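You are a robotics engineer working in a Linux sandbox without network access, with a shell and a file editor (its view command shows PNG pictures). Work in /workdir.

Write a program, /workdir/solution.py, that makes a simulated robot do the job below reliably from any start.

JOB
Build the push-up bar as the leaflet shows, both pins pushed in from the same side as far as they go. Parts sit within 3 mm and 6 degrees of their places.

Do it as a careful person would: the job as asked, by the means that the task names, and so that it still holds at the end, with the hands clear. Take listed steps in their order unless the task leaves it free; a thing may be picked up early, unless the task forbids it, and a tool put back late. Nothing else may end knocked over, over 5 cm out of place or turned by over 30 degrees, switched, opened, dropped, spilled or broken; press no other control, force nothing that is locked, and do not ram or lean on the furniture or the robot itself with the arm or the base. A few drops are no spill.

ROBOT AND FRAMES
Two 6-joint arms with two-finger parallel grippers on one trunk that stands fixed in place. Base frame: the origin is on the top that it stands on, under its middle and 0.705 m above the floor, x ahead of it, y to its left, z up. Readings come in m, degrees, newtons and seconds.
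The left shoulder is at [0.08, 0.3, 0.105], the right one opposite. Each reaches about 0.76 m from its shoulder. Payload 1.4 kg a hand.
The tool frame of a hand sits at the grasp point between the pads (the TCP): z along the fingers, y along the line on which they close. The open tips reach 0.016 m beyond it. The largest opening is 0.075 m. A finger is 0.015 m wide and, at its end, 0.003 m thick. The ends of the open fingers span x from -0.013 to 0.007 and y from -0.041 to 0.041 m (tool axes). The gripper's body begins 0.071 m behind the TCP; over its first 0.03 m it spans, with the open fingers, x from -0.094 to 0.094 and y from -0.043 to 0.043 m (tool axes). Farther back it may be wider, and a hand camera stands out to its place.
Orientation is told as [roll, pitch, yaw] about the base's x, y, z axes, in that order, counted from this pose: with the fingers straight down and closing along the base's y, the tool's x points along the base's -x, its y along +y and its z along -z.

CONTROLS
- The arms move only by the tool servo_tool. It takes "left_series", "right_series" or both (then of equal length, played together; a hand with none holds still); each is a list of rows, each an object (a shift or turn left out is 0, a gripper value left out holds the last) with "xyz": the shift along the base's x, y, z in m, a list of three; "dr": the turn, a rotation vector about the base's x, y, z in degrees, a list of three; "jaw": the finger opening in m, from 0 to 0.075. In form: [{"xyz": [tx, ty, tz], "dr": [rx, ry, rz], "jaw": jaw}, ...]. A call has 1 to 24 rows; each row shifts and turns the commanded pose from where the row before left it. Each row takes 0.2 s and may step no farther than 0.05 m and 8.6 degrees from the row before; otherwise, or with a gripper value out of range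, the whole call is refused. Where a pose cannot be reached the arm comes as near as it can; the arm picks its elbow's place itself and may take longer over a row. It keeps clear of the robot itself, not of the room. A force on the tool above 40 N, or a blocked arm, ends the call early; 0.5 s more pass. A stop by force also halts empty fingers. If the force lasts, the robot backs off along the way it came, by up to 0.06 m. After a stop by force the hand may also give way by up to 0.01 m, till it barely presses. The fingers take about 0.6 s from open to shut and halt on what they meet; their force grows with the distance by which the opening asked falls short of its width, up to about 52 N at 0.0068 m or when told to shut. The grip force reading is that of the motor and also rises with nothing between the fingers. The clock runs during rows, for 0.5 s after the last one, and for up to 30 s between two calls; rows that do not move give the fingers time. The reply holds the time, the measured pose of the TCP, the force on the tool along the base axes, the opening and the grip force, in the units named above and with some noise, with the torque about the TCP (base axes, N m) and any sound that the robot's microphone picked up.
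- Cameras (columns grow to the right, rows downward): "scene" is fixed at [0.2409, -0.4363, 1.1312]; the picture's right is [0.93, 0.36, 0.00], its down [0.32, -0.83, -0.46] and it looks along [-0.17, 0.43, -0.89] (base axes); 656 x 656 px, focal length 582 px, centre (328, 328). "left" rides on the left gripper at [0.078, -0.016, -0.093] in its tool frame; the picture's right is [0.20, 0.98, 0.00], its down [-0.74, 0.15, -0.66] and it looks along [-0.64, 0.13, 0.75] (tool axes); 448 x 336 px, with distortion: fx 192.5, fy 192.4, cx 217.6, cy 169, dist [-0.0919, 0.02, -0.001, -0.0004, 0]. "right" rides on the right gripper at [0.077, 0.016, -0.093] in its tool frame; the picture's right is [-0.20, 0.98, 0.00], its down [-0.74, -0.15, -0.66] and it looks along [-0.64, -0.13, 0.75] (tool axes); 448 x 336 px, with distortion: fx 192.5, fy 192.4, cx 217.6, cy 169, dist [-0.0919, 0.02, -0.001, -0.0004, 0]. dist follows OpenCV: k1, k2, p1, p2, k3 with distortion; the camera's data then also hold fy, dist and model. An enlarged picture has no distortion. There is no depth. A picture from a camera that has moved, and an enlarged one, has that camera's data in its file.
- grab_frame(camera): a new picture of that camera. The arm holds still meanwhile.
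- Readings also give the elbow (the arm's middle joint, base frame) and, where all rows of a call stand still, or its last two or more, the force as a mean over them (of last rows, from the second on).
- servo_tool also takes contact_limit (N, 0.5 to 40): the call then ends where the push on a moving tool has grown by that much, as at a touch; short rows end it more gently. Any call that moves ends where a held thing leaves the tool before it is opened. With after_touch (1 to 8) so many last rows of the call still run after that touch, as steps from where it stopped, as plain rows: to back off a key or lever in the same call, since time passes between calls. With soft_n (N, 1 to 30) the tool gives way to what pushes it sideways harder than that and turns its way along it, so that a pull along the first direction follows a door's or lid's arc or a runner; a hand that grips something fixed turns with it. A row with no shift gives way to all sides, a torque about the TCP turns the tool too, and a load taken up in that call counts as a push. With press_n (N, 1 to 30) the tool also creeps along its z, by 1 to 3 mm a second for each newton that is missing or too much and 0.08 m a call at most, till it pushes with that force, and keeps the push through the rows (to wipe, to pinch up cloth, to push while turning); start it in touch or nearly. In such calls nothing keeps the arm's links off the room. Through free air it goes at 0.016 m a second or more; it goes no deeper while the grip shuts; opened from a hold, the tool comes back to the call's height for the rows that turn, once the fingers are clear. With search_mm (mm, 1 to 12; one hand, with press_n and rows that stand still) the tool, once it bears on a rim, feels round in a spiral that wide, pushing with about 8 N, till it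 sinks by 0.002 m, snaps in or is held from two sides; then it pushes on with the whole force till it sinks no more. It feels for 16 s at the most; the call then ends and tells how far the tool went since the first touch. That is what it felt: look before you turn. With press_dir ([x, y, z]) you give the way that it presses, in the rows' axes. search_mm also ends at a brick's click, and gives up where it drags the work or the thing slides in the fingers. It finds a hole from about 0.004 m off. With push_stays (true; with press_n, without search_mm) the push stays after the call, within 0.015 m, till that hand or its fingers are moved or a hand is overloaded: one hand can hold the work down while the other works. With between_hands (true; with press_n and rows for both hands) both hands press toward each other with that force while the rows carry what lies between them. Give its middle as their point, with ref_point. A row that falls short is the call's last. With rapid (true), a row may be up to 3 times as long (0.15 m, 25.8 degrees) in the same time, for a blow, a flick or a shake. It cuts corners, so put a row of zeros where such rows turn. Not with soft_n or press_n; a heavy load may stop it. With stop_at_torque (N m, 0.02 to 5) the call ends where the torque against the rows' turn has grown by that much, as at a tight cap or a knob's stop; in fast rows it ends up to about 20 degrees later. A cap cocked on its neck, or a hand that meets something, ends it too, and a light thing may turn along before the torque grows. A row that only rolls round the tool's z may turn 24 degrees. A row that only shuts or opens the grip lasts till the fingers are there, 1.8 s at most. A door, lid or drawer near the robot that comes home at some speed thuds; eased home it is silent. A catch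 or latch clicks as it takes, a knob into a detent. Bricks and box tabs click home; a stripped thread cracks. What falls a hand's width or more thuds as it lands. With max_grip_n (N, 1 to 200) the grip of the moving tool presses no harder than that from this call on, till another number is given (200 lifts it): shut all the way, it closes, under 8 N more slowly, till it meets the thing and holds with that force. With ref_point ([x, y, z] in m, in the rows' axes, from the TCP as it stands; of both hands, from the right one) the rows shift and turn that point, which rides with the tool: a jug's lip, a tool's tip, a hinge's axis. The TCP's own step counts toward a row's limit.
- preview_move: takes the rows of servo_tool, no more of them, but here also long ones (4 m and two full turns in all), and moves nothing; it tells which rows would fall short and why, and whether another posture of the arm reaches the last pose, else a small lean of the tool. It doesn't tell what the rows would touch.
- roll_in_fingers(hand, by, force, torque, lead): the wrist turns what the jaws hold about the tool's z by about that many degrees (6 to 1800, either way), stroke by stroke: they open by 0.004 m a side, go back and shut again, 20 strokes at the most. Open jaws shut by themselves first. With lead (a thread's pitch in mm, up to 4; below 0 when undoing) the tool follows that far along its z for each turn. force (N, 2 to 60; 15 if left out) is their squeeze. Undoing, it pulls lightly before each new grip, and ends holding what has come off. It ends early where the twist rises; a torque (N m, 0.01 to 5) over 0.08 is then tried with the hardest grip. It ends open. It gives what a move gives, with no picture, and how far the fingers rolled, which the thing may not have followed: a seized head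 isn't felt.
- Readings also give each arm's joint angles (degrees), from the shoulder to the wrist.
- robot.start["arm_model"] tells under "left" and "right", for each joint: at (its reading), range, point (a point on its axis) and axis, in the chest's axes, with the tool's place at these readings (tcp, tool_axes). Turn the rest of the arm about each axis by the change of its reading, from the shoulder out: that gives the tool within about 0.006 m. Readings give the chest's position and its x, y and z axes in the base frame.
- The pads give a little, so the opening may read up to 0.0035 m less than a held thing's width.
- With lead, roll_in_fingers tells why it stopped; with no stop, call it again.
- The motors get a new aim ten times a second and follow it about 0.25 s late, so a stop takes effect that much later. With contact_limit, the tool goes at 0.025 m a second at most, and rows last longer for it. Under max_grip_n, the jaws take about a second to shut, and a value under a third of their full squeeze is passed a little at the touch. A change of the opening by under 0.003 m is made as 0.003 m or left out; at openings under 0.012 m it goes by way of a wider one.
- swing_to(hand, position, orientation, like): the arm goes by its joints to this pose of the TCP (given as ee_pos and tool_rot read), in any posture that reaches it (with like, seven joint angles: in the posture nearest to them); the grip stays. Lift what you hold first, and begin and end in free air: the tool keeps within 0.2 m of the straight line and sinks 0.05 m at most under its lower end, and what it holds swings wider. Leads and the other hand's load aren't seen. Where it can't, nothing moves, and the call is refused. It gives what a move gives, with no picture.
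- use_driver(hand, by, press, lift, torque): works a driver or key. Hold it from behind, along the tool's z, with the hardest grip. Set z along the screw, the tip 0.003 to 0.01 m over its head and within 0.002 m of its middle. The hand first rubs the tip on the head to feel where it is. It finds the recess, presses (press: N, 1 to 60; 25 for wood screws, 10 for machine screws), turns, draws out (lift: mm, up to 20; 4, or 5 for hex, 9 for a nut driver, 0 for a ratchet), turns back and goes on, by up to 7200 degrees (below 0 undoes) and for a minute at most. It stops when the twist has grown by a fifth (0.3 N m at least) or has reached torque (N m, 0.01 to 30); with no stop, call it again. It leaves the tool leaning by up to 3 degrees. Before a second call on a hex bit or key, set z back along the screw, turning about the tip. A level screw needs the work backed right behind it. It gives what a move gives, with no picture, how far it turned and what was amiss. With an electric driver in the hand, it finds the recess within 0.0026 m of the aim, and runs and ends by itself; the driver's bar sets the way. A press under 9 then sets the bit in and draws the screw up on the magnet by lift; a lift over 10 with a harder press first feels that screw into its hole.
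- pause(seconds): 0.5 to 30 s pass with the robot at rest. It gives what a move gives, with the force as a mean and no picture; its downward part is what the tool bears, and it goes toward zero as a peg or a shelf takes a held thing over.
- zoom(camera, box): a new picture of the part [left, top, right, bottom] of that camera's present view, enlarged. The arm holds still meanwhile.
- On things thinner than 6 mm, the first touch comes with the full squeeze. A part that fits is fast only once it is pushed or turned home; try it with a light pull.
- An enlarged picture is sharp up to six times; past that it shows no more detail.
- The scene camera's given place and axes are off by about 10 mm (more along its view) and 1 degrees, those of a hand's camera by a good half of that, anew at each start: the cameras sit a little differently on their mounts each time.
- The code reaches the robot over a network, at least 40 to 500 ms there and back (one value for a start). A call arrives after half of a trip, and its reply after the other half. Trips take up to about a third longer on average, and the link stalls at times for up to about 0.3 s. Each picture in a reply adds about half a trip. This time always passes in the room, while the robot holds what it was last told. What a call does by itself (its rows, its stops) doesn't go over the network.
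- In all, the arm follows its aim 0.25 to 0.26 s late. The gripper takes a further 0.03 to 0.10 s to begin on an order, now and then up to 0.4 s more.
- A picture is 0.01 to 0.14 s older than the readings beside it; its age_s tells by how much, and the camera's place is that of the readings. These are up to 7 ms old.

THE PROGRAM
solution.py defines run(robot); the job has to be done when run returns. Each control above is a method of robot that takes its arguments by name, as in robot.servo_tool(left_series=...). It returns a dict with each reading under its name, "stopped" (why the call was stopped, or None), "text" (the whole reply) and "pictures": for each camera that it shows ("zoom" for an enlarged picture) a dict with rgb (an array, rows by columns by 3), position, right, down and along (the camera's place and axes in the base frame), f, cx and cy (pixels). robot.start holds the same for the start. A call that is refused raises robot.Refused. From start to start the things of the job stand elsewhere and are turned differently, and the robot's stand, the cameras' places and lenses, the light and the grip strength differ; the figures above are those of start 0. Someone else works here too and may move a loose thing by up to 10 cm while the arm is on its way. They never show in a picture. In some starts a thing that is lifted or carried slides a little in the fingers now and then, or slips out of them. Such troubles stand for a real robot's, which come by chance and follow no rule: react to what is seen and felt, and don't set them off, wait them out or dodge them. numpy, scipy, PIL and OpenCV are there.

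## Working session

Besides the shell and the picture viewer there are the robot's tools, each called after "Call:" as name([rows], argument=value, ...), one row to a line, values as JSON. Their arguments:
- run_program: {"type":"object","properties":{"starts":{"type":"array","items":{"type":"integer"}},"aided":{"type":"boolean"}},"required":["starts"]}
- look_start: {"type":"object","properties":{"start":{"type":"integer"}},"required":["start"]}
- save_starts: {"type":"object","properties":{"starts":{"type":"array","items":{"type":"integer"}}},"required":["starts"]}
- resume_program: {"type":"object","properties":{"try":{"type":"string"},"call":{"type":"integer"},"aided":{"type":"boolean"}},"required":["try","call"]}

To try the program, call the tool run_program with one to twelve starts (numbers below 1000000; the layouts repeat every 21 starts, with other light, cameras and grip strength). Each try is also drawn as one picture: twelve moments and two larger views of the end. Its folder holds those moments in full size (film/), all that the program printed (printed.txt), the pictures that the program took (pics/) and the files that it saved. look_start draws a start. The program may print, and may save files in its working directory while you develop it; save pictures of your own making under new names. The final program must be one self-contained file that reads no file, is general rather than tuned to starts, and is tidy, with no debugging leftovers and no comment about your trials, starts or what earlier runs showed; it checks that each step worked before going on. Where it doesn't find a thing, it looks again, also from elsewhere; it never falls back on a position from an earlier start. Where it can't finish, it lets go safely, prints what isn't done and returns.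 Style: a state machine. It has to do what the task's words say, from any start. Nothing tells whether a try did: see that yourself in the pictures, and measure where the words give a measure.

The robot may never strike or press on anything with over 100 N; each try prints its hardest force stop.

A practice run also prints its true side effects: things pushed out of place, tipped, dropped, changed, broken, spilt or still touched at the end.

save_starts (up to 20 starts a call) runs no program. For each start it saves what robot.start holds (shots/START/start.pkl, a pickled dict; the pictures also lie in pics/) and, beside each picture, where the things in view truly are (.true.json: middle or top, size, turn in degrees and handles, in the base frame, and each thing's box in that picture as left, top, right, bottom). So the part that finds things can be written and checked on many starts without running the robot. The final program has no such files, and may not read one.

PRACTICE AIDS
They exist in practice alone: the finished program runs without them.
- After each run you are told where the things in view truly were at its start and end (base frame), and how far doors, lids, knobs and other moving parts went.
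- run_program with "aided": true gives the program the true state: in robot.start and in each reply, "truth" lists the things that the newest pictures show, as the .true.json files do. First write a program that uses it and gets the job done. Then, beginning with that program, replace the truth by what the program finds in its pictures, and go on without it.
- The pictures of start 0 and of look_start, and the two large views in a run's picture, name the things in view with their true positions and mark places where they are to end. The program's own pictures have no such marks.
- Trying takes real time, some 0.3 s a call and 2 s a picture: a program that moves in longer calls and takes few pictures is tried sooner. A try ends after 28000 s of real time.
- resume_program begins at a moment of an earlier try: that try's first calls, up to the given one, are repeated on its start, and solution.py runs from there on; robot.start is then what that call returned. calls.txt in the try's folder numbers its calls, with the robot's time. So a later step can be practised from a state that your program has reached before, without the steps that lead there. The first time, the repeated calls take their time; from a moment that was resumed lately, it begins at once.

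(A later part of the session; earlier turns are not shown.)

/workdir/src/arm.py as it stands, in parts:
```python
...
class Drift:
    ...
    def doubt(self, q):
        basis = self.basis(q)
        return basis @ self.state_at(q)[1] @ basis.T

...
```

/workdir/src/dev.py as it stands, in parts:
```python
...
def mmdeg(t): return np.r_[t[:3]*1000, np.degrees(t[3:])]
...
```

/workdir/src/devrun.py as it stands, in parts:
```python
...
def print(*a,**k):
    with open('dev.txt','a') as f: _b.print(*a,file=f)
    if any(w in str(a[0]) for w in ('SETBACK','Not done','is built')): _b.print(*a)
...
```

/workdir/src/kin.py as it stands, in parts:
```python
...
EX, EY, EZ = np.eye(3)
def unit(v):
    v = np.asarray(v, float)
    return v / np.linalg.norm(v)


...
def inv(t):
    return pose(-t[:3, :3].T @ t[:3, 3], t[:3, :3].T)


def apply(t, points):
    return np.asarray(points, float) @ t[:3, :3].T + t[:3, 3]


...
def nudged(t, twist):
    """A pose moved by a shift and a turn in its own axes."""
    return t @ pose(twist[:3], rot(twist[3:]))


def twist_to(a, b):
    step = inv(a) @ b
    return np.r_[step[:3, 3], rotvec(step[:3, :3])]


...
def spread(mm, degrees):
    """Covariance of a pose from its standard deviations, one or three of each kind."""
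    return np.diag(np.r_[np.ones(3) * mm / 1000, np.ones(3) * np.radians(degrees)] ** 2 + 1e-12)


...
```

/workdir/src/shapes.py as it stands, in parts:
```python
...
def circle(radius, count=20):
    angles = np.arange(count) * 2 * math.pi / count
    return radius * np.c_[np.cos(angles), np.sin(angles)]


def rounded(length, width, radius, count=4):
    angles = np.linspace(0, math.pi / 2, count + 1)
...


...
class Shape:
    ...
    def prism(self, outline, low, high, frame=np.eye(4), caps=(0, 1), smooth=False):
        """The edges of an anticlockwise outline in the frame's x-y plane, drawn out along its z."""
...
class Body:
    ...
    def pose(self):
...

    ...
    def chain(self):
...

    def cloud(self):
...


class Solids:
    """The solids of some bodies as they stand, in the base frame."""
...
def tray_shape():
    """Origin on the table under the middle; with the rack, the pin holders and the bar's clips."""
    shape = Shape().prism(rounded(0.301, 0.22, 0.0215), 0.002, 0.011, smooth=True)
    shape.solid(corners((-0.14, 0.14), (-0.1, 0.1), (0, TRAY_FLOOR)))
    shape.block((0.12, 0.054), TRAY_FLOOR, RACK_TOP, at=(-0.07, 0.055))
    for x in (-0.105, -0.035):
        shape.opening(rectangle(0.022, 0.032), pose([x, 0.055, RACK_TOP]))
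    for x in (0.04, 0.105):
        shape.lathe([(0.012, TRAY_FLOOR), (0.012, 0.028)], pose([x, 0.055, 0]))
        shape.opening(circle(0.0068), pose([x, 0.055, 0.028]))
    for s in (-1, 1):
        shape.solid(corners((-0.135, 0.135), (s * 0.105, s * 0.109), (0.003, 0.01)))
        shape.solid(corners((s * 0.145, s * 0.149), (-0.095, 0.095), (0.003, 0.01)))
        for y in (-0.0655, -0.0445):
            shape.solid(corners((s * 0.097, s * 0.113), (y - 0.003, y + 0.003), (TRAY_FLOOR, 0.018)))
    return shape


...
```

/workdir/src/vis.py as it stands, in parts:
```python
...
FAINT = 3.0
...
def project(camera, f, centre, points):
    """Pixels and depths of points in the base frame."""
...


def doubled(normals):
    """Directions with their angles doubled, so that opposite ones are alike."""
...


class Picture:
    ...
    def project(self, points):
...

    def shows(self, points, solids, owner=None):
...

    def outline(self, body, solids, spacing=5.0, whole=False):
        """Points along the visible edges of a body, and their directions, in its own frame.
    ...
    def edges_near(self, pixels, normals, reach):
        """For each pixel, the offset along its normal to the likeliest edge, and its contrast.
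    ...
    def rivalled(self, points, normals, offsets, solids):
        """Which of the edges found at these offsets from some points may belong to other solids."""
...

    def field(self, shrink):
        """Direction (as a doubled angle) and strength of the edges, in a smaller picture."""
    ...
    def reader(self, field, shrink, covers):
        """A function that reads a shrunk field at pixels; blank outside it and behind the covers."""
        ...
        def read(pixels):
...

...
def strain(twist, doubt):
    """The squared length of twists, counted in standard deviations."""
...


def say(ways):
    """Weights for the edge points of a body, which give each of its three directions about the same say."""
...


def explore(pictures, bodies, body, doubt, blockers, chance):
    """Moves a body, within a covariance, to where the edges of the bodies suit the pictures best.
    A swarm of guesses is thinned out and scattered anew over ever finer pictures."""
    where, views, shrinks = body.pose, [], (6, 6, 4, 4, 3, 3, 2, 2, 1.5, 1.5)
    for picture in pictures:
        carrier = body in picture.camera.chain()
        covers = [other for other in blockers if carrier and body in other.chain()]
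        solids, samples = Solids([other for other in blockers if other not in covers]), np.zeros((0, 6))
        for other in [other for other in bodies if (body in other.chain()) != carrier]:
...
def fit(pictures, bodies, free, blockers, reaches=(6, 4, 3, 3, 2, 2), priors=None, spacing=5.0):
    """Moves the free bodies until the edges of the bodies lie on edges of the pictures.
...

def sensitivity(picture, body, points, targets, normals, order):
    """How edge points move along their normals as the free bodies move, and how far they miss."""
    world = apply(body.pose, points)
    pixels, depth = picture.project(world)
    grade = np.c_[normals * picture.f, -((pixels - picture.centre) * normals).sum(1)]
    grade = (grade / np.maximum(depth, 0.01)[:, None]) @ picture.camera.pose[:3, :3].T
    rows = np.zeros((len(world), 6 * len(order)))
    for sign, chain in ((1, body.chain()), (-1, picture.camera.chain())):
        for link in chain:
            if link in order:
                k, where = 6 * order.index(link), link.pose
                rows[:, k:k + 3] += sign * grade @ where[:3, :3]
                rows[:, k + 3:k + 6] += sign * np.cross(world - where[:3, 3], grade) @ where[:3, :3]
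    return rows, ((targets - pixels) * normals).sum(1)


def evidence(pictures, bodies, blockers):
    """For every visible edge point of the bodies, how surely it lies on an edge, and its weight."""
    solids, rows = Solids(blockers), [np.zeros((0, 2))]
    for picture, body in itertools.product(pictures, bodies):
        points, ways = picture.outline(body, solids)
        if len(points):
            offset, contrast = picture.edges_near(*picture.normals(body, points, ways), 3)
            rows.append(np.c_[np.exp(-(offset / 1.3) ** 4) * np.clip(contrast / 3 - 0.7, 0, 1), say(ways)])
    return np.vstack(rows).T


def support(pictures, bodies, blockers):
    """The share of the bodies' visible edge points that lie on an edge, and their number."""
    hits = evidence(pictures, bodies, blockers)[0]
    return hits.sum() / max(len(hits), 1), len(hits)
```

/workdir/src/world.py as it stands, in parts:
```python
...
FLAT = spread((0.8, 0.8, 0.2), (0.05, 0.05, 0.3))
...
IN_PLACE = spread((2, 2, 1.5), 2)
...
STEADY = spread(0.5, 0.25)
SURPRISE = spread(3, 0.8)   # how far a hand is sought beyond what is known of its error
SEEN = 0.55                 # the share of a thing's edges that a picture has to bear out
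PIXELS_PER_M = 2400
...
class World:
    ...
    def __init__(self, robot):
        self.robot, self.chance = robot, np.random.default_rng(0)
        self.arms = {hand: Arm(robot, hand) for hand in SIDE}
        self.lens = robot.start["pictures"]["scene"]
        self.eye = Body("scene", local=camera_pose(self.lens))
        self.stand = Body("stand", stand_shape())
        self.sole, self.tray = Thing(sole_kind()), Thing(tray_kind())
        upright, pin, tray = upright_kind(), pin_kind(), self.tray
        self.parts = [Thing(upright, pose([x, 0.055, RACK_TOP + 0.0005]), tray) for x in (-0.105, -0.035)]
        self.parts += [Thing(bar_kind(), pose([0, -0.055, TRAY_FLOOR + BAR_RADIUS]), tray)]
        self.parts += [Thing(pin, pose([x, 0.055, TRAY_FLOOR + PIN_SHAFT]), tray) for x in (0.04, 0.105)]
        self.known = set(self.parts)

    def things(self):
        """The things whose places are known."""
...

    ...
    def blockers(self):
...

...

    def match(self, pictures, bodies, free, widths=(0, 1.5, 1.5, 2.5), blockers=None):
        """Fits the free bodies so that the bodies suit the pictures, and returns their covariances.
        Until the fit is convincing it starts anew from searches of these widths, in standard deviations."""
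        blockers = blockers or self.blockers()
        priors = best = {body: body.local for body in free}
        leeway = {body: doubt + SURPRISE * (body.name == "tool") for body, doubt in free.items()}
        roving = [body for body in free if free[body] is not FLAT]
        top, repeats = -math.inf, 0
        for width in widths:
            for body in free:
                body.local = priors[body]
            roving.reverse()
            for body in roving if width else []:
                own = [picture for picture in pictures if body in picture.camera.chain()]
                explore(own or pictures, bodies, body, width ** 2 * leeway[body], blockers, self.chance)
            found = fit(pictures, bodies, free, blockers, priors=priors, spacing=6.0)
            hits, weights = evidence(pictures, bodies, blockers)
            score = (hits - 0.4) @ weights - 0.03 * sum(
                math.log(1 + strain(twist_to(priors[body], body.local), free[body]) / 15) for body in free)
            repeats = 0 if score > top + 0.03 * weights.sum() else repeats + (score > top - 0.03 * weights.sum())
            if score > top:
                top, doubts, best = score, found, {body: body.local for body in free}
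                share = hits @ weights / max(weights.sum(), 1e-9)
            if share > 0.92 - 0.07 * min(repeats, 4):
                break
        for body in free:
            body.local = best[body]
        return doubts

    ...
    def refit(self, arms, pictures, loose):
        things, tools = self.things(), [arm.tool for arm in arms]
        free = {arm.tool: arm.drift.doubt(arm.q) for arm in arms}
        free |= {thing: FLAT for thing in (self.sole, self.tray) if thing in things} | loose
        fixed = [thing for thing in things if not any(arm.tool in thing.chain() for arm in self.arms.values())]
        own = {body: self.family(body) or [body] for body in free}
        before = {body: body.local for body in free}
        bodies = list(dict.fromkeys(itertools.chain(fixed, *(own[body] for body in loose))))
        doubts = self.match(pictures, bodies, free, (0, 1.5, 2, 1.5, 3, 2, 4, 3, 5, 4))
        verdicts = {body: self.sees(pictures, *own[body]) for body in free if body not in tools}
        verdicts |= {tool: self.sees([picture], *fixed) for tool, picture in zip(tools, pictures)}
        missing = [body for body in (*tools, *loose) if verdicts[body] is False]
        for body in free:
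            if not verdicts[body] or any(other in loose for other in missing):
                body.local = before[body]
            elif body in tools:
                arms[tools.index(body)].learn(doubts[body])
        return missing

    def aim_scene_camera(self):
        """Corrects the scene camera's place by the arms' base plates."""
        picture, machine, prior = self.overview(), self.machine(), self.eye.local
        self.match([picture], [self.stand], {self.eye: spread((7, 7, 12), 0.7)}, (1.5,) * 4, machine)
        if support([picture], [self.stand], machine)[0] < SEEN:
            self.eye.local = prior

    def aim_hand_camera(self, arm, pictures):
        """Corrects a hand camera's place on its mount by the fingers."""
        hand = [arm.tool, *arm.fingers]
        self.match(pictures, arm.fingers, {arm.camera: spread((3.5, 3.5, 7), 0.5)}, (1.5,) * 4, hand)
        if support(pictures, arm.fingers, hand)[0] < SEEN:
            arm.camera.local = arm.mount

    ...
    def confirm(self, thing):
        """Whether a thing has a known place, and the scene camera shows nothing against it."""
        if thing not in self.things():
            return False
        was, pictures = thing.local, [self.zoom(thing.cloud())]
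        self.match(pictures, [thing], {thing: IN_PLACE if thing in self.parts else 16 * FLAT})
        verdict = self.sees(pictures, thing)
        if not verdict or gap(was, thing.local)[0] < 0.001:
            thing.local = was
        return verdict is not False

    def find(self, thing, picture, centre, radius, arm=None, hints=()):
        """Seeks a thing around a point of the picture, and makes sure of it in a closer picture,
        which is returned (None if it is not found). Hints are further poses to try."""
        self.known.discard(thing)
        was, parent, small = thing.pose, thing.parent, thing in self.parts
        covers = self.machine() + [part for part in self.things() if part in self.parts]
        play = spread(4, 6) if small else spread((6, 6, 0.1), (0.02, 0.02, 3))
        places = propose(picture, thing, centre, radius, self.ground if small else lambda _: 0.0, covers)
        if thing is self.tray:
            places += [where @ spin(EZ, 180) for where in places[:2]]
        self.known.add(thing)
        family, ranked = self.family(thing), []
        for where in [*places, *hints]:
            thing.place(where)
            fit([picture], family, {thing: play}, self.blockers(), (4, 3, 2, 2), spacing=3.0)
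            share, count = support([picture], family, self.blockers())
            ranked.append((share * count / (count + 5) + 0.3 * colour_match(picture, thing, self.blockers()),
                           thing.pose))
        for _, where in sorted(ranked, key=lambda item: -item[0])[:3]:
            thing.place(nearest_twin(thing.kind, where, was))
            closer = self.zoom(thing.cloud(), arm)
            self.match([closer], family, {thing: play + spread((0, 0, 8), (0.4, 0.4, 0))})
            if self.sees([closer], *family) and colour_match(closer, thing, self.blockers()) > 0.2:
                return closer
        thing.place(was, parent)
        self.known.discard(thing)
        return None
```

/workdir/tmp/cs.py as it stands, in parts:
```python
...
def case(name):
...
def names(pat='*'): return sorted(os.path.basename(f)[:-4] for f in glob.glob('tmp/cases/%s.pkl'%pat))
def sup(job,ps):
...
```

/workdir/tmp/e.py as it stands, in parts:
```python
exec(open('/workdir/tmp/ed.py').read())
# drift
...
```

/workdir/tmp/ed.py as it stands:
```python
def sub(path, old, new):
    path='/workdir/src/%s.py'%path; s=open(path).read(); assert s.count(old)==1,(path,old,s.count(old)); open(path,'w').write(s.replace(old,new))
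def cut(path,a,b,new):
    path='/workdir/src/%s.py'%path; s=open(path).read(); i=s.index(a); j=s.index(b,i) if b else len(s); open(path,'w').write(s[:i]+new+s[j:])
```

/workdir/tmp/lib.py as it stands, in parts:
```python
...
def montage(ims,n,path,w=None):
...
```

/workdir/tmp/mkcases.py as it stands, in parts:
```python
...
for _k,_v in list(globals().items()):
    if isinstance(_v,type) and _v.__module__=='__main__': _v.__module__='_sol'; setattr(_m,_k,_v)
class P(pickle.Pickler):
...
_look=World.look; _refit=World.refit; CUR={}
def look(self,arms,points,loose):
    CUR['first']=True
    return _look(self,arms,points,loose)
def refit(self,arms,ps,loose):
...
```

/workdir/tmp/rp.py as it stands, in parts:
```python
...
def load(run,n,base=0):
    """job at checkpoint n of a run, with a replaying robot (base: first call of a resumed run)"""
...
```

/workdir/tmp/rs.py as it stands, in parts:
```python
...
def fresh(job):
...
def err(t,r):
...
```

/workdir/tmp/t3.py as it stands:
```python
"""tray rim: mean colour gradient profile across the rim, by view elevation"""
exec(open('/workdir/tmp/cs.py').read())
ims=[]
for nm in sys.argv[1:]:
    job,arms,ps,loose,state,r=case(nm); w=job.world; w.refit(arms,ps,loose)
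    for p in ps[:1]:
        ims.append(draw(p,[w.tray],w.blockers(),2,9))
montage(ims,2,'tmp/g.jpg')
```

View /workdir/tmp/g.jpg

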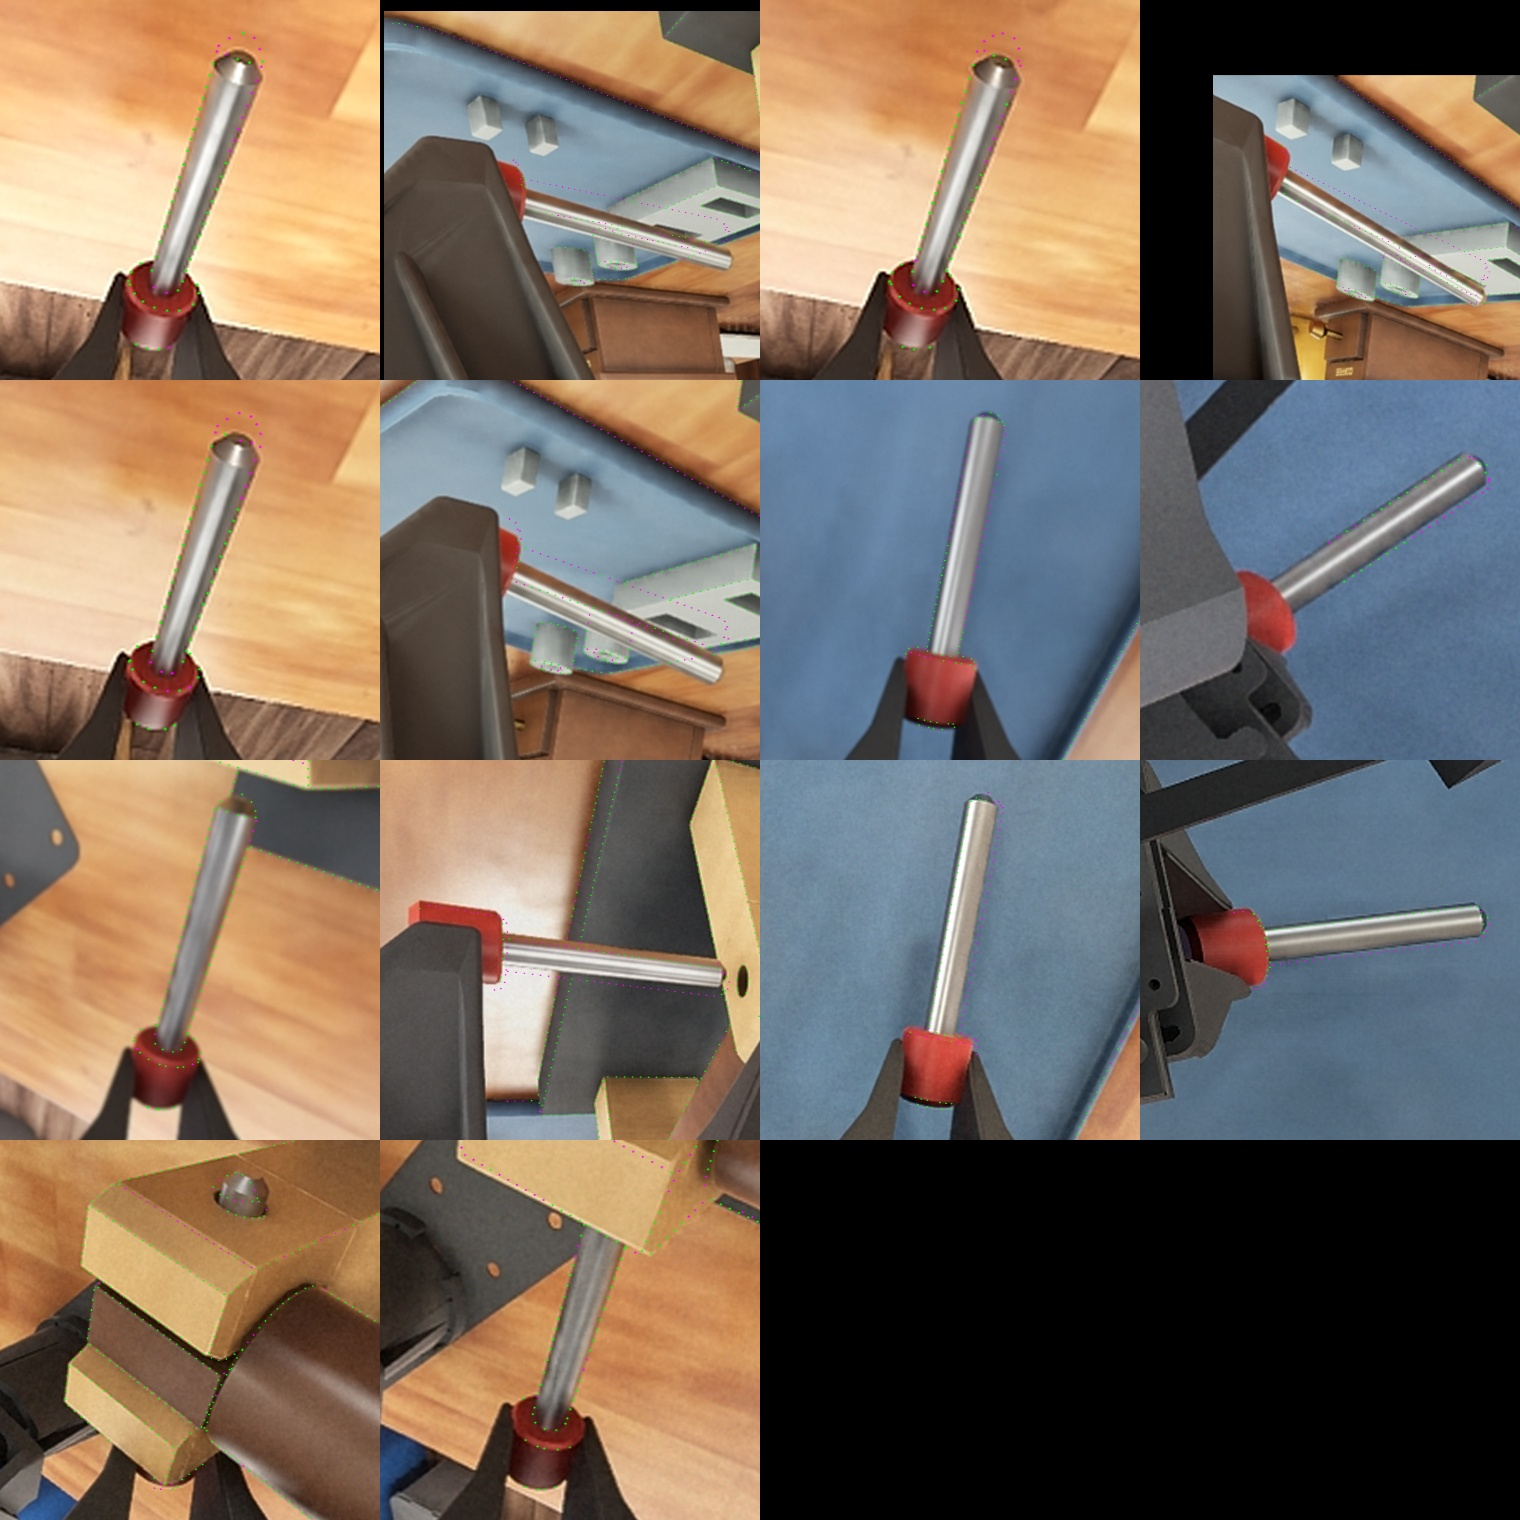

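```bash
cd /workdir && python tmp/t3.py 017_start3_025 017_start6_255 017_start4_239 017_start4_245 && python -c "
import cv2; im=cv2.imread('/workdir/tmp/g.jpg'); print(im.shape)"
```

```text
(1332, 1792, 3)
```

View /workdir/tmp/g.jpg

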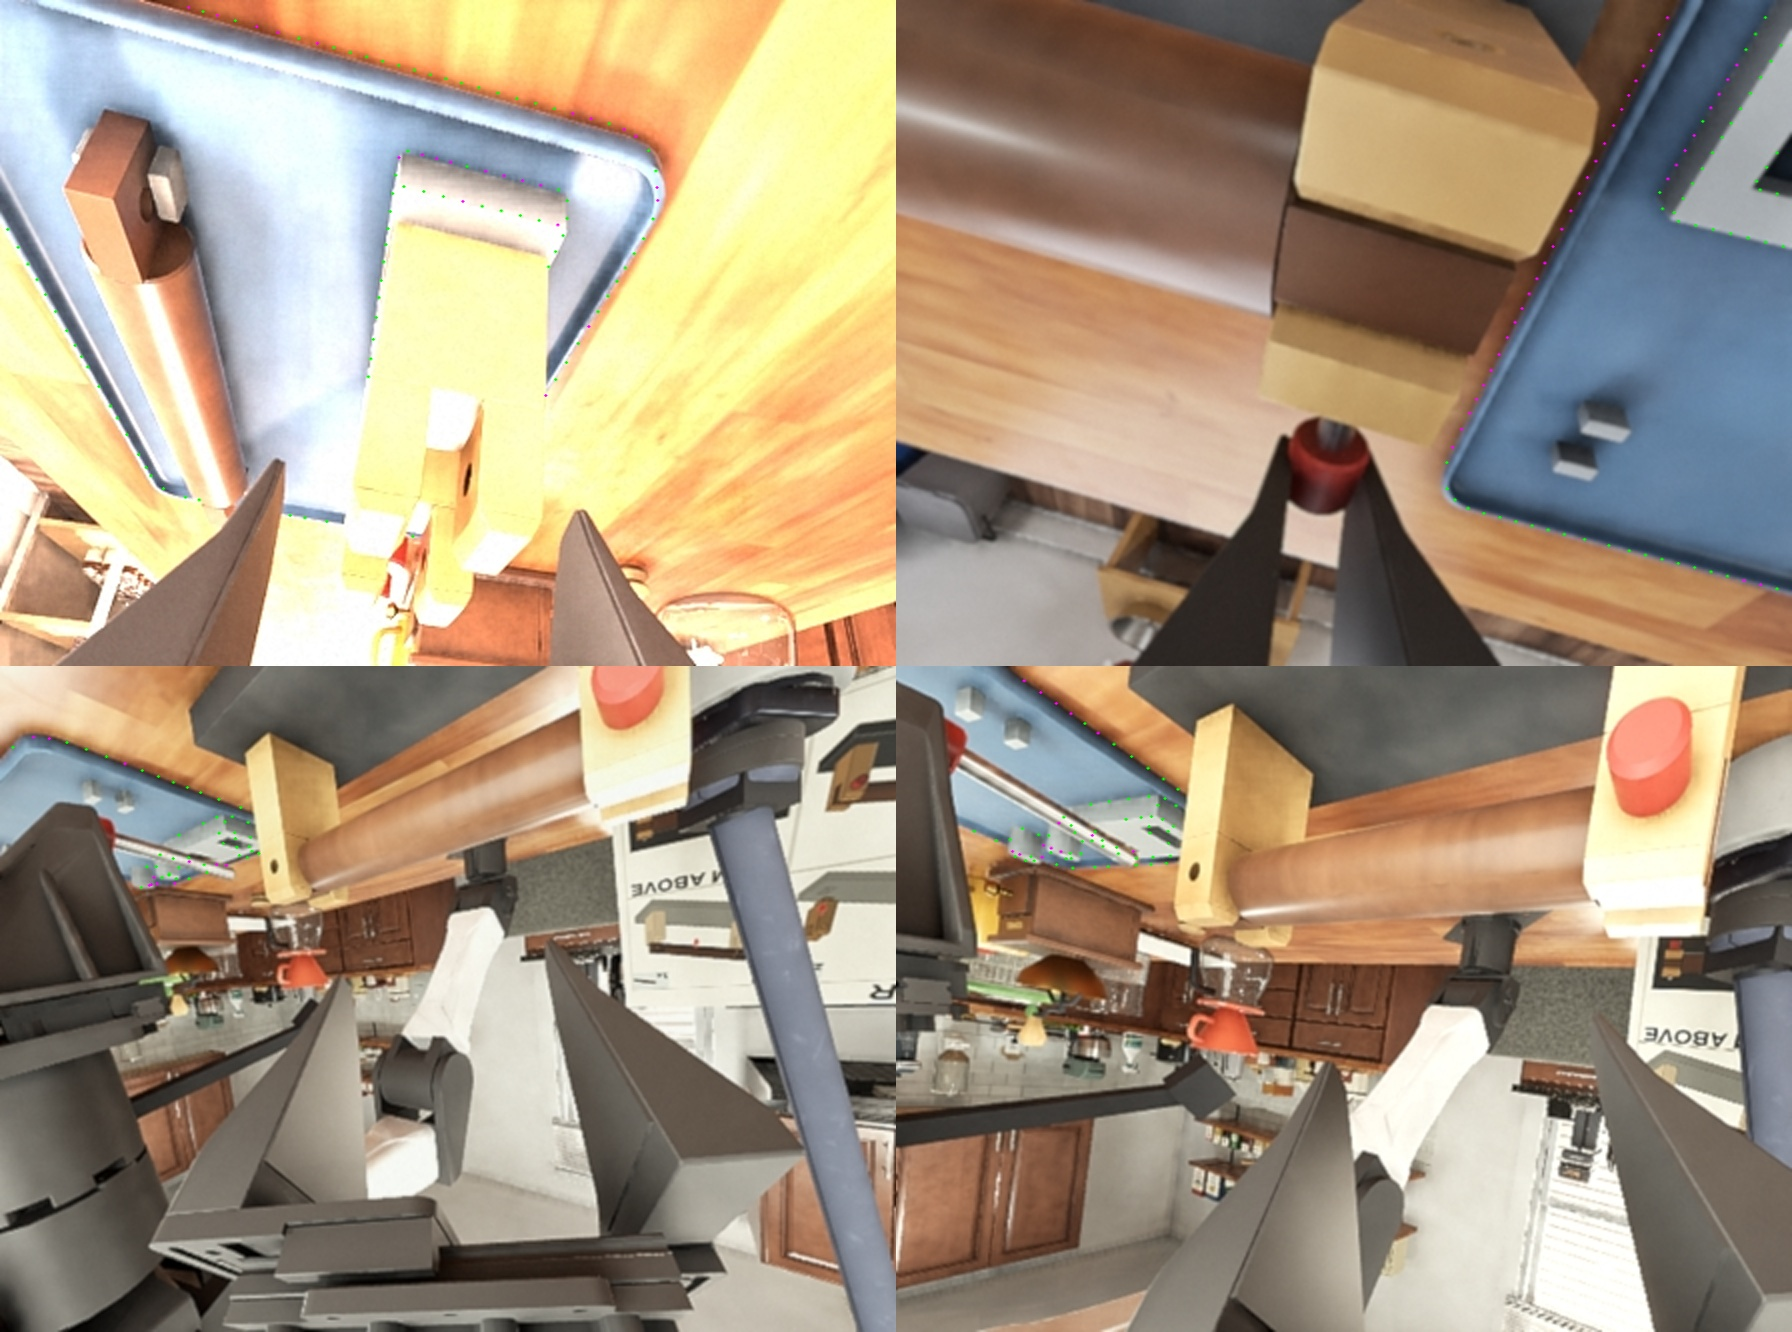

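```bash
cd /workdir && cat > tmp/t4.py <<'EOF'
exec(open('/workdir/tmp/cs.py').read())
D=[]
for nm in names('01[67]_*')[int(sys.argv[1])::2]:
    job,arms,ps,loose,state,r=case(nm); w=job.world
    if not any(support([p],[w.tray],w.blockers())[1]>100 for p in ps): continue
    sh=w.tray.shape; e=sh.edges; rim=(np.abs(e[:,0])>.135)|(np.abs(e[:,1])>.1)
    w.match(ps,[t for t in w.things()],{a.tool:a.drift.doubt(a.q) for a in arms}|loose|{w.tray:FLAT},(0,))
    sh.edges=e[~rim]
    fit(ps,w.things(),{a.tool:a.drift.doubt(a.q) for a in arms}|loose|{w.tray:FLAT},w.blockers(),(3,2,2))
    so=Solids([b for b in w.blockers() if b is not w.tray]); T=w.tray.pose
    for p in ps:
        s,c=support([p],w.things(),w.blockers())
        if s<.75 or c<200: continue
        eye=apply(inv(T),p.camera.pose[:3,3]); rgb=cv2.GaussianBlur((p.rgb/255.).astype(np.float32)**2.2,(0,0),.6); chroma=(rgb[...,2]-rgb[...,0])/(rgb[...,2]+rgb[...,0]+.01)
        for ax,half,oth in((0,.15,.08),(1,.11,.12)):
          for sg in(-1,1):
            out=np.eye(3)[ax]*sg; al=np.eye(3)[1-ax]; pts=out*half+np.outer(np.linspace(-oth,oth,30),al)+[0,0,.007]
            v=eye-pts[0]; v2=unit([v@out,v[2]]); n2=np.array([v2[1],-v2[0]]); n=out*n2[0]+EZ*n2[1]
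            ok=p.shows(apply(T,pts+.006*n),so)&p.shows(apply(T,pts-.006*n),so)&p.shows(apply(T,pts),so)
            if ok.sum()<6: continue
            st=np.arange(-.007,.007,.0002); px=p.project(apply(T,pts[ok][:,None]+st[None,:,None]*n))[0].astype(np.float32)
            pr=np.median(cv2.remap(chroma,px,None,cv2.INTER_LINEAR),0)
            if pr[:10].mean()-pr[-10:].mean()<.3: continue
            k=np.argmin(np.diff(pr)); D.append((ax,sg,math.degrees(math.atan2(n2[1],n2[0])),1000*(st[k]+.0001),p.camera.name=='scene'))
pickle.dump(D,open('tmp/tr%s.pkl'%sys.argv[1],'wb'))
EOF
(python tmp/t4.py 0 &); python tmp/t4.py 1; sleep 20; python - <<'EOF'
import pickle,numpy as np
D=np.array(pickle.load(open('/workdir/tmp/tr0.pkl','rb'))+pickle.load(open('/workdir/tmp/tr1.pkl','rb')))
for ax in (0,1):
  for a in range(-90,90,10):
    m=(D[:,0]==ax)&(D[:,2]>=a)&(D[:,2]<a+10)
    if m.sum()>1:
        ph=np.radians(D[m,2].mean()); old=max((.5*(ax==0))*np.cos(ph)+z*np.sin(ph) for z in(-5,4))
        print(ax,a,m.sum(),np.percentile(D[m,3],[25,50,75]).round(1),'old %.1f'%old,'scene %.1f'%D[m,4].mean())
EOF
```

```text
0 -70 10 [4.3 4.5 4.6] old 4.7 scene 0.0
0 -60 6 [4.3 4.5 4.6] old 4.5 scene 0.0
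0 -50 19 [3.  3.5 3.5] old 3.9 scene 0.9
0 -40 3 [1.2 1.5 1.7] old 3.2 scene 0.0
0 -30 17 [1.3 1.7 1.9] old 2.7 scene 0.0
0 -20 66 [1.1 1.5 1.7] old 1.9 scene 0.9
0 -10 8 [0.2 0.3 0.5] old 1.1 scene 1.0
0 0 15 [0.1 0.3 0.4] old 0.6 scene 0.9
0 10 7 [0.8 1.1 1.2] old 1.3 scene 0.6
0 20 4 [2.3 2.3 2.4] old 2.3 scene 1.0
0 30 9 [2.1 2.3 2.5] old 2.6 scene 0.7
0 40 2 [3.4 3.5 3.6] old 3.2 scene 0.0
0 50 21 [3.1 3.3 3.5] old 3.5 scene 0.5
0 60 25 [2.3 2.9 3.5] old 3.8 scene 0.0
0 70 25 [3.1 3.5 4.3] old 4.0 scene 0.0
1 -50 6 [3.1 3.2 3.3] old 3.4 scene 0.0
1 -30 5 [1.7 1.9 2.1] old 2.2 scene 0.0
1 -20 49 [1.5 1.7 1.7] old 1.3 scene 1.0
1 -10 20 [0.9 1.1 1.1] old 0.7 scene 0.9
1 0 4 [0.3 0.7 0.9] old 0.5 scene 0.0
1 10 33 [1.3 1.5 1.7] old 1.2 scene 0.6
1 20 63 [1.5 1.7 1.9] old 1.8 scene 0.7
1 30 14 [2.3 3.1 3.8] old 2.3 scene 0.0
1 40 30 [2.3 2.5 2.7] old 2.8 scene 0.0
1 50 16 [2.5 2.7 2.9] old 3.3 scene 0.0
1 60 40 [2.2 3.1 3.7] old 3.6 scene 0.0
1 70 5 [3.3 3.3 3.5] old 3.9 scene 0.0
```

```bash
cd /workdir && cp -r src old/src_017 && python - <<'EOF'
exec(open('tmp/ed.py').read())
sub('shapes',"prism(rounded(0.301, 0.22, 0.0215), 0.002, 0.011, smooth=True)","prism(rounded(0.3002, 0.2206, 0.0215), 0.003, 0.0104, smooth=True)")
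cut('vis','def explore(','def sensitivity(','''def explore(picture, bodies, mover, doubt, blockers, chance):
    """Moves a body, within a covariance, to where the edges of the bodies suit a picture best.
    A swarm of guesses is thinned out and scattered anew over ever finer pictures."""
    where, carrier, shrinks = mover.pose, mover in picture.camera.chain(), (6, 6, 4, 4, 3, 3, 2, 2, 1.5, 1.5)
    covers = [body for body in blockers if carrier and mover in body.chain()]
    solids, samples = Solids([body for body in blockers if body not in covers] or bodies), []
    for body in bodies:
        points, ways = picture.outline(body, solids, whole=True)
        pixels, normals = picture.normals(body, points, ways)
        near = (np.abs(pixels - picture.size / 2) < 0.6 * picture.size).all(1)
        samples += [*np.c_[apply(inv(where) @ body.pose, points[near]), doubled(normals[near]), say(ways[near])]]
    if len(samples) < 8:
        return
    shares = np.cumsum([sample[5] for sample in samples])
    samples = np.array(samples)[np.searchsorted(shares / shares[-1], (np.arange(150) + 0.5) / 150)]
    points, directions = samples[:, :3], samples[:, 3:5] * shares[-1] / 150
    readers = {shrink: picture.reader(picture.field(shrink), shrink, covers) for shrink in set(shrinks)}
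    swarm = chance.multivariate_normal(np.zeros(6), doubt, 4000)
    for shrink in shrinks:
        shifts, turns = swarm[:, None, :3], Rotation.from_rotvec(swarm[:, 3:]).as_matrix()
        moved = (points - shifts) @ turns if carrier else points @ turns.transpose(0, 2, 1) + shifts
        score = np.einsum("spc,pc->s", readers[shrink](picture.project(apply(where, moved))[0]), directions)
        best = swarm[np.argsort(0.03 * np.sqrt(strain(swarm, doubt)) - score)[:100]]
        a, b, c = best[chance.integers(len(best), size=(3, 1200))]
        swarm = np.vstack([best, a + 0.6 * (b - c)])
    mover.local = nudged(mover.local, swarm[0])


def sample(views, blockers, spacing=6.0):
    """For each pair of a picture and a body: its visible edge points, and the solids foreign to it."""
    solids = Solids(blockers)
    rivals = {root: Solids(others) for root in {body.chain()[-1] for _, body in views}
              for others in [[other for other in blockers if root not in other.chain()]] if others}
    return [(picture, body, points, ways, rivals.get(body.chain()[-1])) for picture, body in views
            for points, ways in [picture.outline(body, solids, spacing)] if len(points)]


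def pair_up(samples, reach):
    """Gives each sampled point the edge next to it in its picture, and a weight."""
    pairs = []
    for picture, body, points, ways, rivals in samples:
        pixels, normals = picture.normals(body, points, ways)
        offset, contrast = picture.edges_near(pixels, normals, reach)
        weight = (contrast > FAINT) * contrast / (contrast + 10)
        if rivals:
            weight *= ~picture.rivalled(apply(body.pose, points), normals, offset, rivals)
        pairs.append((picture, body, points, pixels + offset[:, None] * normals, normals, weight))
    return pairs


def settle(pairs, free, priors, tolerance):
    """Moves the free bodies so that paired points near their edges; those that miss by more than
    the tolerance count little. free maps a body to its covariance about its prior pose, which
    gives way to clear evidence. The new covariances are returned."""
    order = list(free)
    for _ in range(2):
        offs = [twist_to(priors[body], body.local) for body in order]
        matrix = block_diag(*(np.linalg.inv(free[body]) / (1 + strain(off, free[body]) / 15)
                              for body, off in zip(order, offs)))
        pull = -matrix @ np.concatenate(offs)
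        for picture, body, points, targets, normals, weight in pairs:
            rows, miss = sensitivity(picture, body, points, targets, normals, order)
            trust = weight / (1 + (miss / tolerance) ** 2) ** 2
            matrix += rows.T @ (rows * trust[:, None])
            pull += rows.T @ (miss * trust)
        for body, step in zip(order, np.linalg.solve(matrix, pull).reshape(-1, 6)):
            body.local = nudged(body.local, step)
    covariance = np.linalg.inv(matrix)
    return {body: covariance[6 * k:6 * k + 6, 6 * k:6 * k + 6] for k, body in enumerate(order)}


def fit(pictures, bodies, free, blockers, reaches=(6, 4, 3, 3, 2, 2), priors=None, spacing=6.0):
    """Draws the edges of the bodies onto the edges of the pictures that are near them."""
    priors = priors or {body: body.local for body in free}
    for round_, reach in enumerate(reaches):
        if round_ % 2 == 0:
            samples = sample(list(itertools.product(pictures, bodies)), blockers, spacing)
        doubts = settle(pair_up(samples, reach), free, priors, 0.3 * reach)
    return doubts


''')
cut('vis','def evidence(',None,'''def evidence(pictures, bodies, blockers):
    """For each picture and each body that it shows: how surely each of the body's visible edge
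    points lies on an edge, and their weights."""
    solids, found = Solids(blockers), {}
    for picture, body in itertools.product(pictures, bodies):
        points, ways = picture.outline(body, solids)
        if len(points):
            offset, contrast = picture.edges_near(*picture.normals(body, points, ways), 3)
            found[picture, body] = np.exp(-(offset / 1.3) ** 4) * np.clip(contrast / 3 - 0.7, 0, 1), say(ways)
    return found


def agreement(marks):
    """The weighted share of hits in some evidence."""
    return sum(hits @ weights for hits, weights in marks) / (sum(weights.sum() for _, weights in marks) + 1e-9)


def support(pictures, bodies, blockers):
    """The share of the bodies' visible edge points that lie on an edge, and their number."""
    hits = np.concatenate([[], *(hits for hits, _ in evidence(pictures, bodies, blockers).values())])
    return hits.sum() / max(len(hits), 1), len(hits)


class Match:
    """Fits free bodies so that some bodies suit some pictures. What a picture then does not bear
    out is sought in that picture alone, ever more widely, and the fit is redone with what is found."""
    SEARCHES = [(1.0, 0.85), (1.5, 0.72), (2.5, 0.62), (1.5, 0.55), (3.5, 0.55), (5.0, 0.5)]    # width, fair share
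    SURPRISE = spread(3, 0.8)       # how far a body is sought beyond its covariance

    def __init__(self, pictures, bodies, free, blockers, fixed=()):
        self.pictures, self.bodies, self.free, self.blockers = pictures, bodies, free, blockers
        self.priors = {body: body.local for body in free}
        self.chance, self.merit = np.random.default_rng(0), -math.inf
        self.refine((6, 4, 3, 3, 2, 2))
        movers = [body for body in free if body not in fixed]
        for (width, fair), picture, mover in itertools.product(self.SEARCHES, pictures, movers):
            carrier = mover in picture.camera.chain()
            group = [body for body in bodies if (mover in body.chain()) != carrier]
            marks = [self.evidence[picture, body] for body in group if (picture, body) in self.evidence]
            if sum(len(hits) for hits, _ in marks) > 12 and agreement(marks) < fair:
                self.search(picture, group, mover, width, agreement(marks))

    def refine(self, reaches):
        """Fits everything at once, and keeps the outcome if it is the best so far."""
        doubts = fit(self.pictures, self.bodies, self.free, self.blockers, reaches, self.priors)
        found = evidence(self.pictures, self.bodies, self.blockers)
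        merit = sum(max(0, (hits - 0.45) @ weights) for hits, weights in found.values()) - 0.06 * sum(
            math.log(1 + strain(twist_to(self.priors[body], body.local), doubt) / 15)
            for body, doubt in self.free.items())
        if merit > self.merit:
            self.merit, self.doubts, self.evidence = merit, doubts, found
            self.best = {body: body.local for body in self.free}
        for body, local in self.best.items():
            body.local = local

    def search(self, picture, group, mover, width, before):
        leeway = width ** 2 * (self.free[mover] + self.SURPRISE)
        explore(picture, group, mover, leeway, self.blockers, self.chance)
        fit([picture], group, {mover: leeway}, self.blockers, (3, 3, 2, 2))
        better = agreement(evidence([picture], group, self.blockers).values()) > max(before + 0.04, 0.5)
        views = [(picture, body) for body in group]
        pairs = pair_up(sample(views, self.blockers), 2) if better else []
        mover.local = self.best[mover]
        if better:
            sure = [view for view, marks in self.evidence.items() if view not in views and agreement([marks]) > 0.65]
            pairs += pair_up(sample(sure, self.blockers), 2)
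            for tolerance in (1000, 1000, 3):
                settle(pairs, self.free, self.priors, tolerance)
            self.refine((3, 3, 2, 2))
''')
cut('world','    def match(self','    def look(self','')
sub('world',"SURPRISE = spread(3, 0.8)   # how far a hand is sought beyond what is known of its error\n","")
sub('world',"self.robot, self.chance = robot, np.random.default_rng(0)","self.robot = robot")
sub('world',"doubts = self.match(pictures, bodies, free, (0, 1.5, 2, 1.5, 3, 2, 4, 3, 5, 4))","doubts = Match(pictures, bodies, free, self.blockers(), (self.sole, self.tray)).doubts")
sub('world',"self.match([picture], [self.stand], {self.eye: spread((7, 7, 12), 0.7)}, (1.5,) * 4, machine)","Match([picture], [self.stand], {self.eye: spread((7, 7, 12), 0.9)}, machine)")
sub('world',"self.match(pictures, arm.fingers, {arm.camera: spread((3.5, 3.5, 7), 0.5)}, (1.5,) * 4, hand)","Match(pictures, arm.fingers, {arm.camera: spread((3.5, 3.5, 7), 0.5)}, hand)")
sub('world',"self.match(pictures, [thing], {thing: IN_PLACE if thing in self.parts else 16 * FLAT})","Match(pictures, [thing], {thing: IN_PLACE if thing in self.parts else 16 * FLAT}, self.blockers())")
sub('world',"self.match([closer], family, {thing: play + spread((0, 0, 8), (0.4, 0.4, 0))})","Match([closer], family, {thing: play + spread((0, 0, 8), (0.4, 0.4, 0))}, self.blockers())")
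EOF
cat > tmp/c8.py <<'EOF'
"""fit without revert; crops round the part"""
exec(open('/workdir/tmp/cs.py').read())
_case=case
def case(nm):
    o=_case(nm); fresh(o[0]); return o
def crop(job,p,size=380):
    w=job.world; px=p.project(job.part.cloud())[0]; c=(px.min(0)+px.max(0))/2; h=max(np.ptp(px,axis=0).max()*0.6,30); k=size/(2*h)
    import copy; q=copy.copy(p); M=np.array([[k,0,size/2-c[0]*k],[0,k,size/2-c[1]*k]]); im=cv2.warpAffine(np.ascontiguousarray(p.rgb[:,:,::-1]),M,(size,size),flags=cv2.INTER_CUBIC); so=Solids(w.blockers())
    for b in w.things():
        pts,ways=p.outline(b,so,5)
        if not len(pts): continue
        px,n=p.normals(b,pts,ways); off,cc=p.edges_near(px,n,3)
        for uv,o,x in zip(px*k+M[:,2],off,cc): cv2.circle(im,tuple(int(v*16) for v in uv),18,(0,255,0) if abs(o)<1.2 and x>FAINT else (255,0,255),-1,cv2.LINE_AA,4)
    return im
def rawfit(job,arms,ps,loose):
    w=job.world; s=w.sees; w.sees=lambda *a:True; m=w.refit(arms,ps,loose); del w.sees
if __name__=='__main__':
  ims=[]
  for nm in sys.argv[1:]:
    job,arms,ps,loose,state,r=case(nm); w=job.world; b4={b:b.local for b in [*loose,*(a.tool for a in arms)]}; t0=time.process_time()
    rawfit(job,arms,ps,loose)
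    print(nm,sup(job,ps),(err(job.part,r)-err(w.sole,r)).round(1),[(b.name,mmdeg(twist_to(b4[b],b.local)).round(1).tolist()) for b in b4 if b.name in('hold','tool')],'%.1fs'%(time.process_time()-t0))
    ims+=[crop(job,p) for p in ps[:2]]
  montage(ims,4,'tmp/g.jpg')
EOF
python tmp/c8.py 017_start4_241 017_start4_247 017_start4_264 017_start6_122 017_start6_162 017_start5_163 017_start5_217 017_start5_196 017_start4_073 016_start0_130 016_start3_028; cat tmp/c3.py
```

```text
017_start4_241  [l s100/35 t96/60 p97/67] [r s90/32 t71/245 u96/205 g65/62 p93/84] [-1.1 -0.1  1.4] [('hold', [-1.2, -0.0, -1.0, 0.1, 7.3, 0.4]), ('tool', [0.0, 0.0, -0.3, -0.7, 0.2, -0.1]), ('tool', [-0.5, 0.2, -0.1, -0.1, 0.2, -0.1])] 1.7s
017_start4_247  [l s100/41 t97/60 p98/66] [r s96/36 t73/228 u93/193 g79/79 p91/100] [-0.9 -1.1  0.4] [('hold', [-1.3, -0.1, -1.0, 0.0, 7.5, 0.2]), ('tool', [0.1, -0.9, 0.8, -0.7, 0.4, -0.1]), ('tool', [-0.1, 0.0, -0.6, -0.1, 0.0, -0.1])] 1.9s
017_start4_264  [l s100/24 t96/56 p96/64] [r s92/26 t74/257 u94/201 g72/67 p89/74] [-0.7 -0.2  0.6] [('hold', [-1.2, -0.1, -1.0, 0.0, 7.5, -0.1]), ('tool', [-0.0, 0.1, -0.6, -0.8, -0.1, -0.0]), ('tool', [-1.0, -0.2, -0.3, -0.0, 0.4, -0.3])] 1.6s
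017_start6_122  [l t97/215 p83/99] [s t95/165 p86/41] [0.1 0.4 0.6] [('hold', [0.1, -0.1, -1.3, 0.1, -0.6, -0.2]), ('tool', [0.1, 1.8, 1.3, -0.8, -0.3, -0.3])] 1.4s
017_start6_162  [l s100/49 u83/79 g100/42 p87/87] [r s89/182 t46/16 u96/219 u97/44 g89/75 p90/100] [-0.1  0.8  0.4] [('hold', [0.1, -0.0, -0.2, 0.0, 0.0, -0.2]), ('tool', [0.0, 0.6, 0.1, -0.0, 0.0, 0.0]), ('tool', [1.2, 0.5, 1.0, -0.2, 0.3, 0.1])] 1.4s
017_start5_163  [l t87/213 p89/101] [s t97/324 p93/81] [-0.   0.   2.3] [('hold', [0.3, -0.2, 0.0, 0.1, 0.1, -0.3]), ('tool', [1.5, 4.4, -0.4, -0.2, 0.3, -0.1])] 1.0s
017_start5_217  [l u87/225 g89/148 p76/23] [0.4 0.1 0.4] [('hold', [-0.1, 0.0, 0.2, -0.0, -0.2, -0.0]), ('tool', [-0.1, 0.3, 0.5, 0.0, 0.1, -0.1])] 1.3s
017_start5_196  [l s100/37 u85/120 g85/135 p93/51] [0.4 0.2 0.1] [('hold', [-0.2, -0.0, 0.2, 0.0, -0.0, 0.1]), ('tool', [-0.9, 0.8, 1.4, -0.1, 0.3, -0.2])] 1.2s
017_start4_073  [l s99/136 t74/57 u97/71 g83/74] [s s88/218 t61/51 u84/236 u97/107 g78/134 soc5/16] [-0.   0.7 -0.2] [('hold', [0.1, -0.1, -0.4, 0.0, 0.1, -0.1]), ('tool', [-0.1, -0.7, 0.2, -0.0, -0.1, 0.3])] 2.6s
016_start0_130  [l s100/37 u93/9 u76/121 g79/172] [s s86/295 t96/116 u87/145 u89/69 g88/143] [-0.2 -0.9  0.5] [('hold', [-0.0, 0.1, -0.3, -0.4, -2.3, -0.1]), ('tool', [-1.7, -1.2, 0.2, 0.1, 0.0, 0.2])] 2.3s
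016_start3_028  [l t85/172 u83/179 u82/64 g80/155 p81/13 p66/9] [s s98/98 t85/318 u99/58 u96/113 g62/195 soc100/26] [0.  0.3 0.4] [('tool', [9.7, 3.8, -0.7, 0.9, -3.9, -0.6])] 1.0s
exec(open('/workdir/tmp/cs.py').read())
ims=[]
for nm in ['016_start3_022','016_start3_025','016_start3_028','016_start3_050','016_start3_052','016_start3_106','016_start3_110','016_start5_032','016_start5_045']:
  for k in range(4):
    job,arms,ps,loose,state,r=case(nm); w=job.world; a=arms[0]; w.chance=np.random.default_rng(k)
    if 'start3' in nm and k<2: a.drift=Drift(a.hand); a.stands_at(a.read)
    t0=time.process_time(); m=w.refit(arms,ps,loose)
    print(nm,sup(job,ps[:1]),mmdeg(twist_to(a.read,a.tool.local)).round(1),[b.name for b in m],(err(job.part,r)-err(w.sole,r)).round(1),'%.1fs'%(time.process_time()-t0))
```

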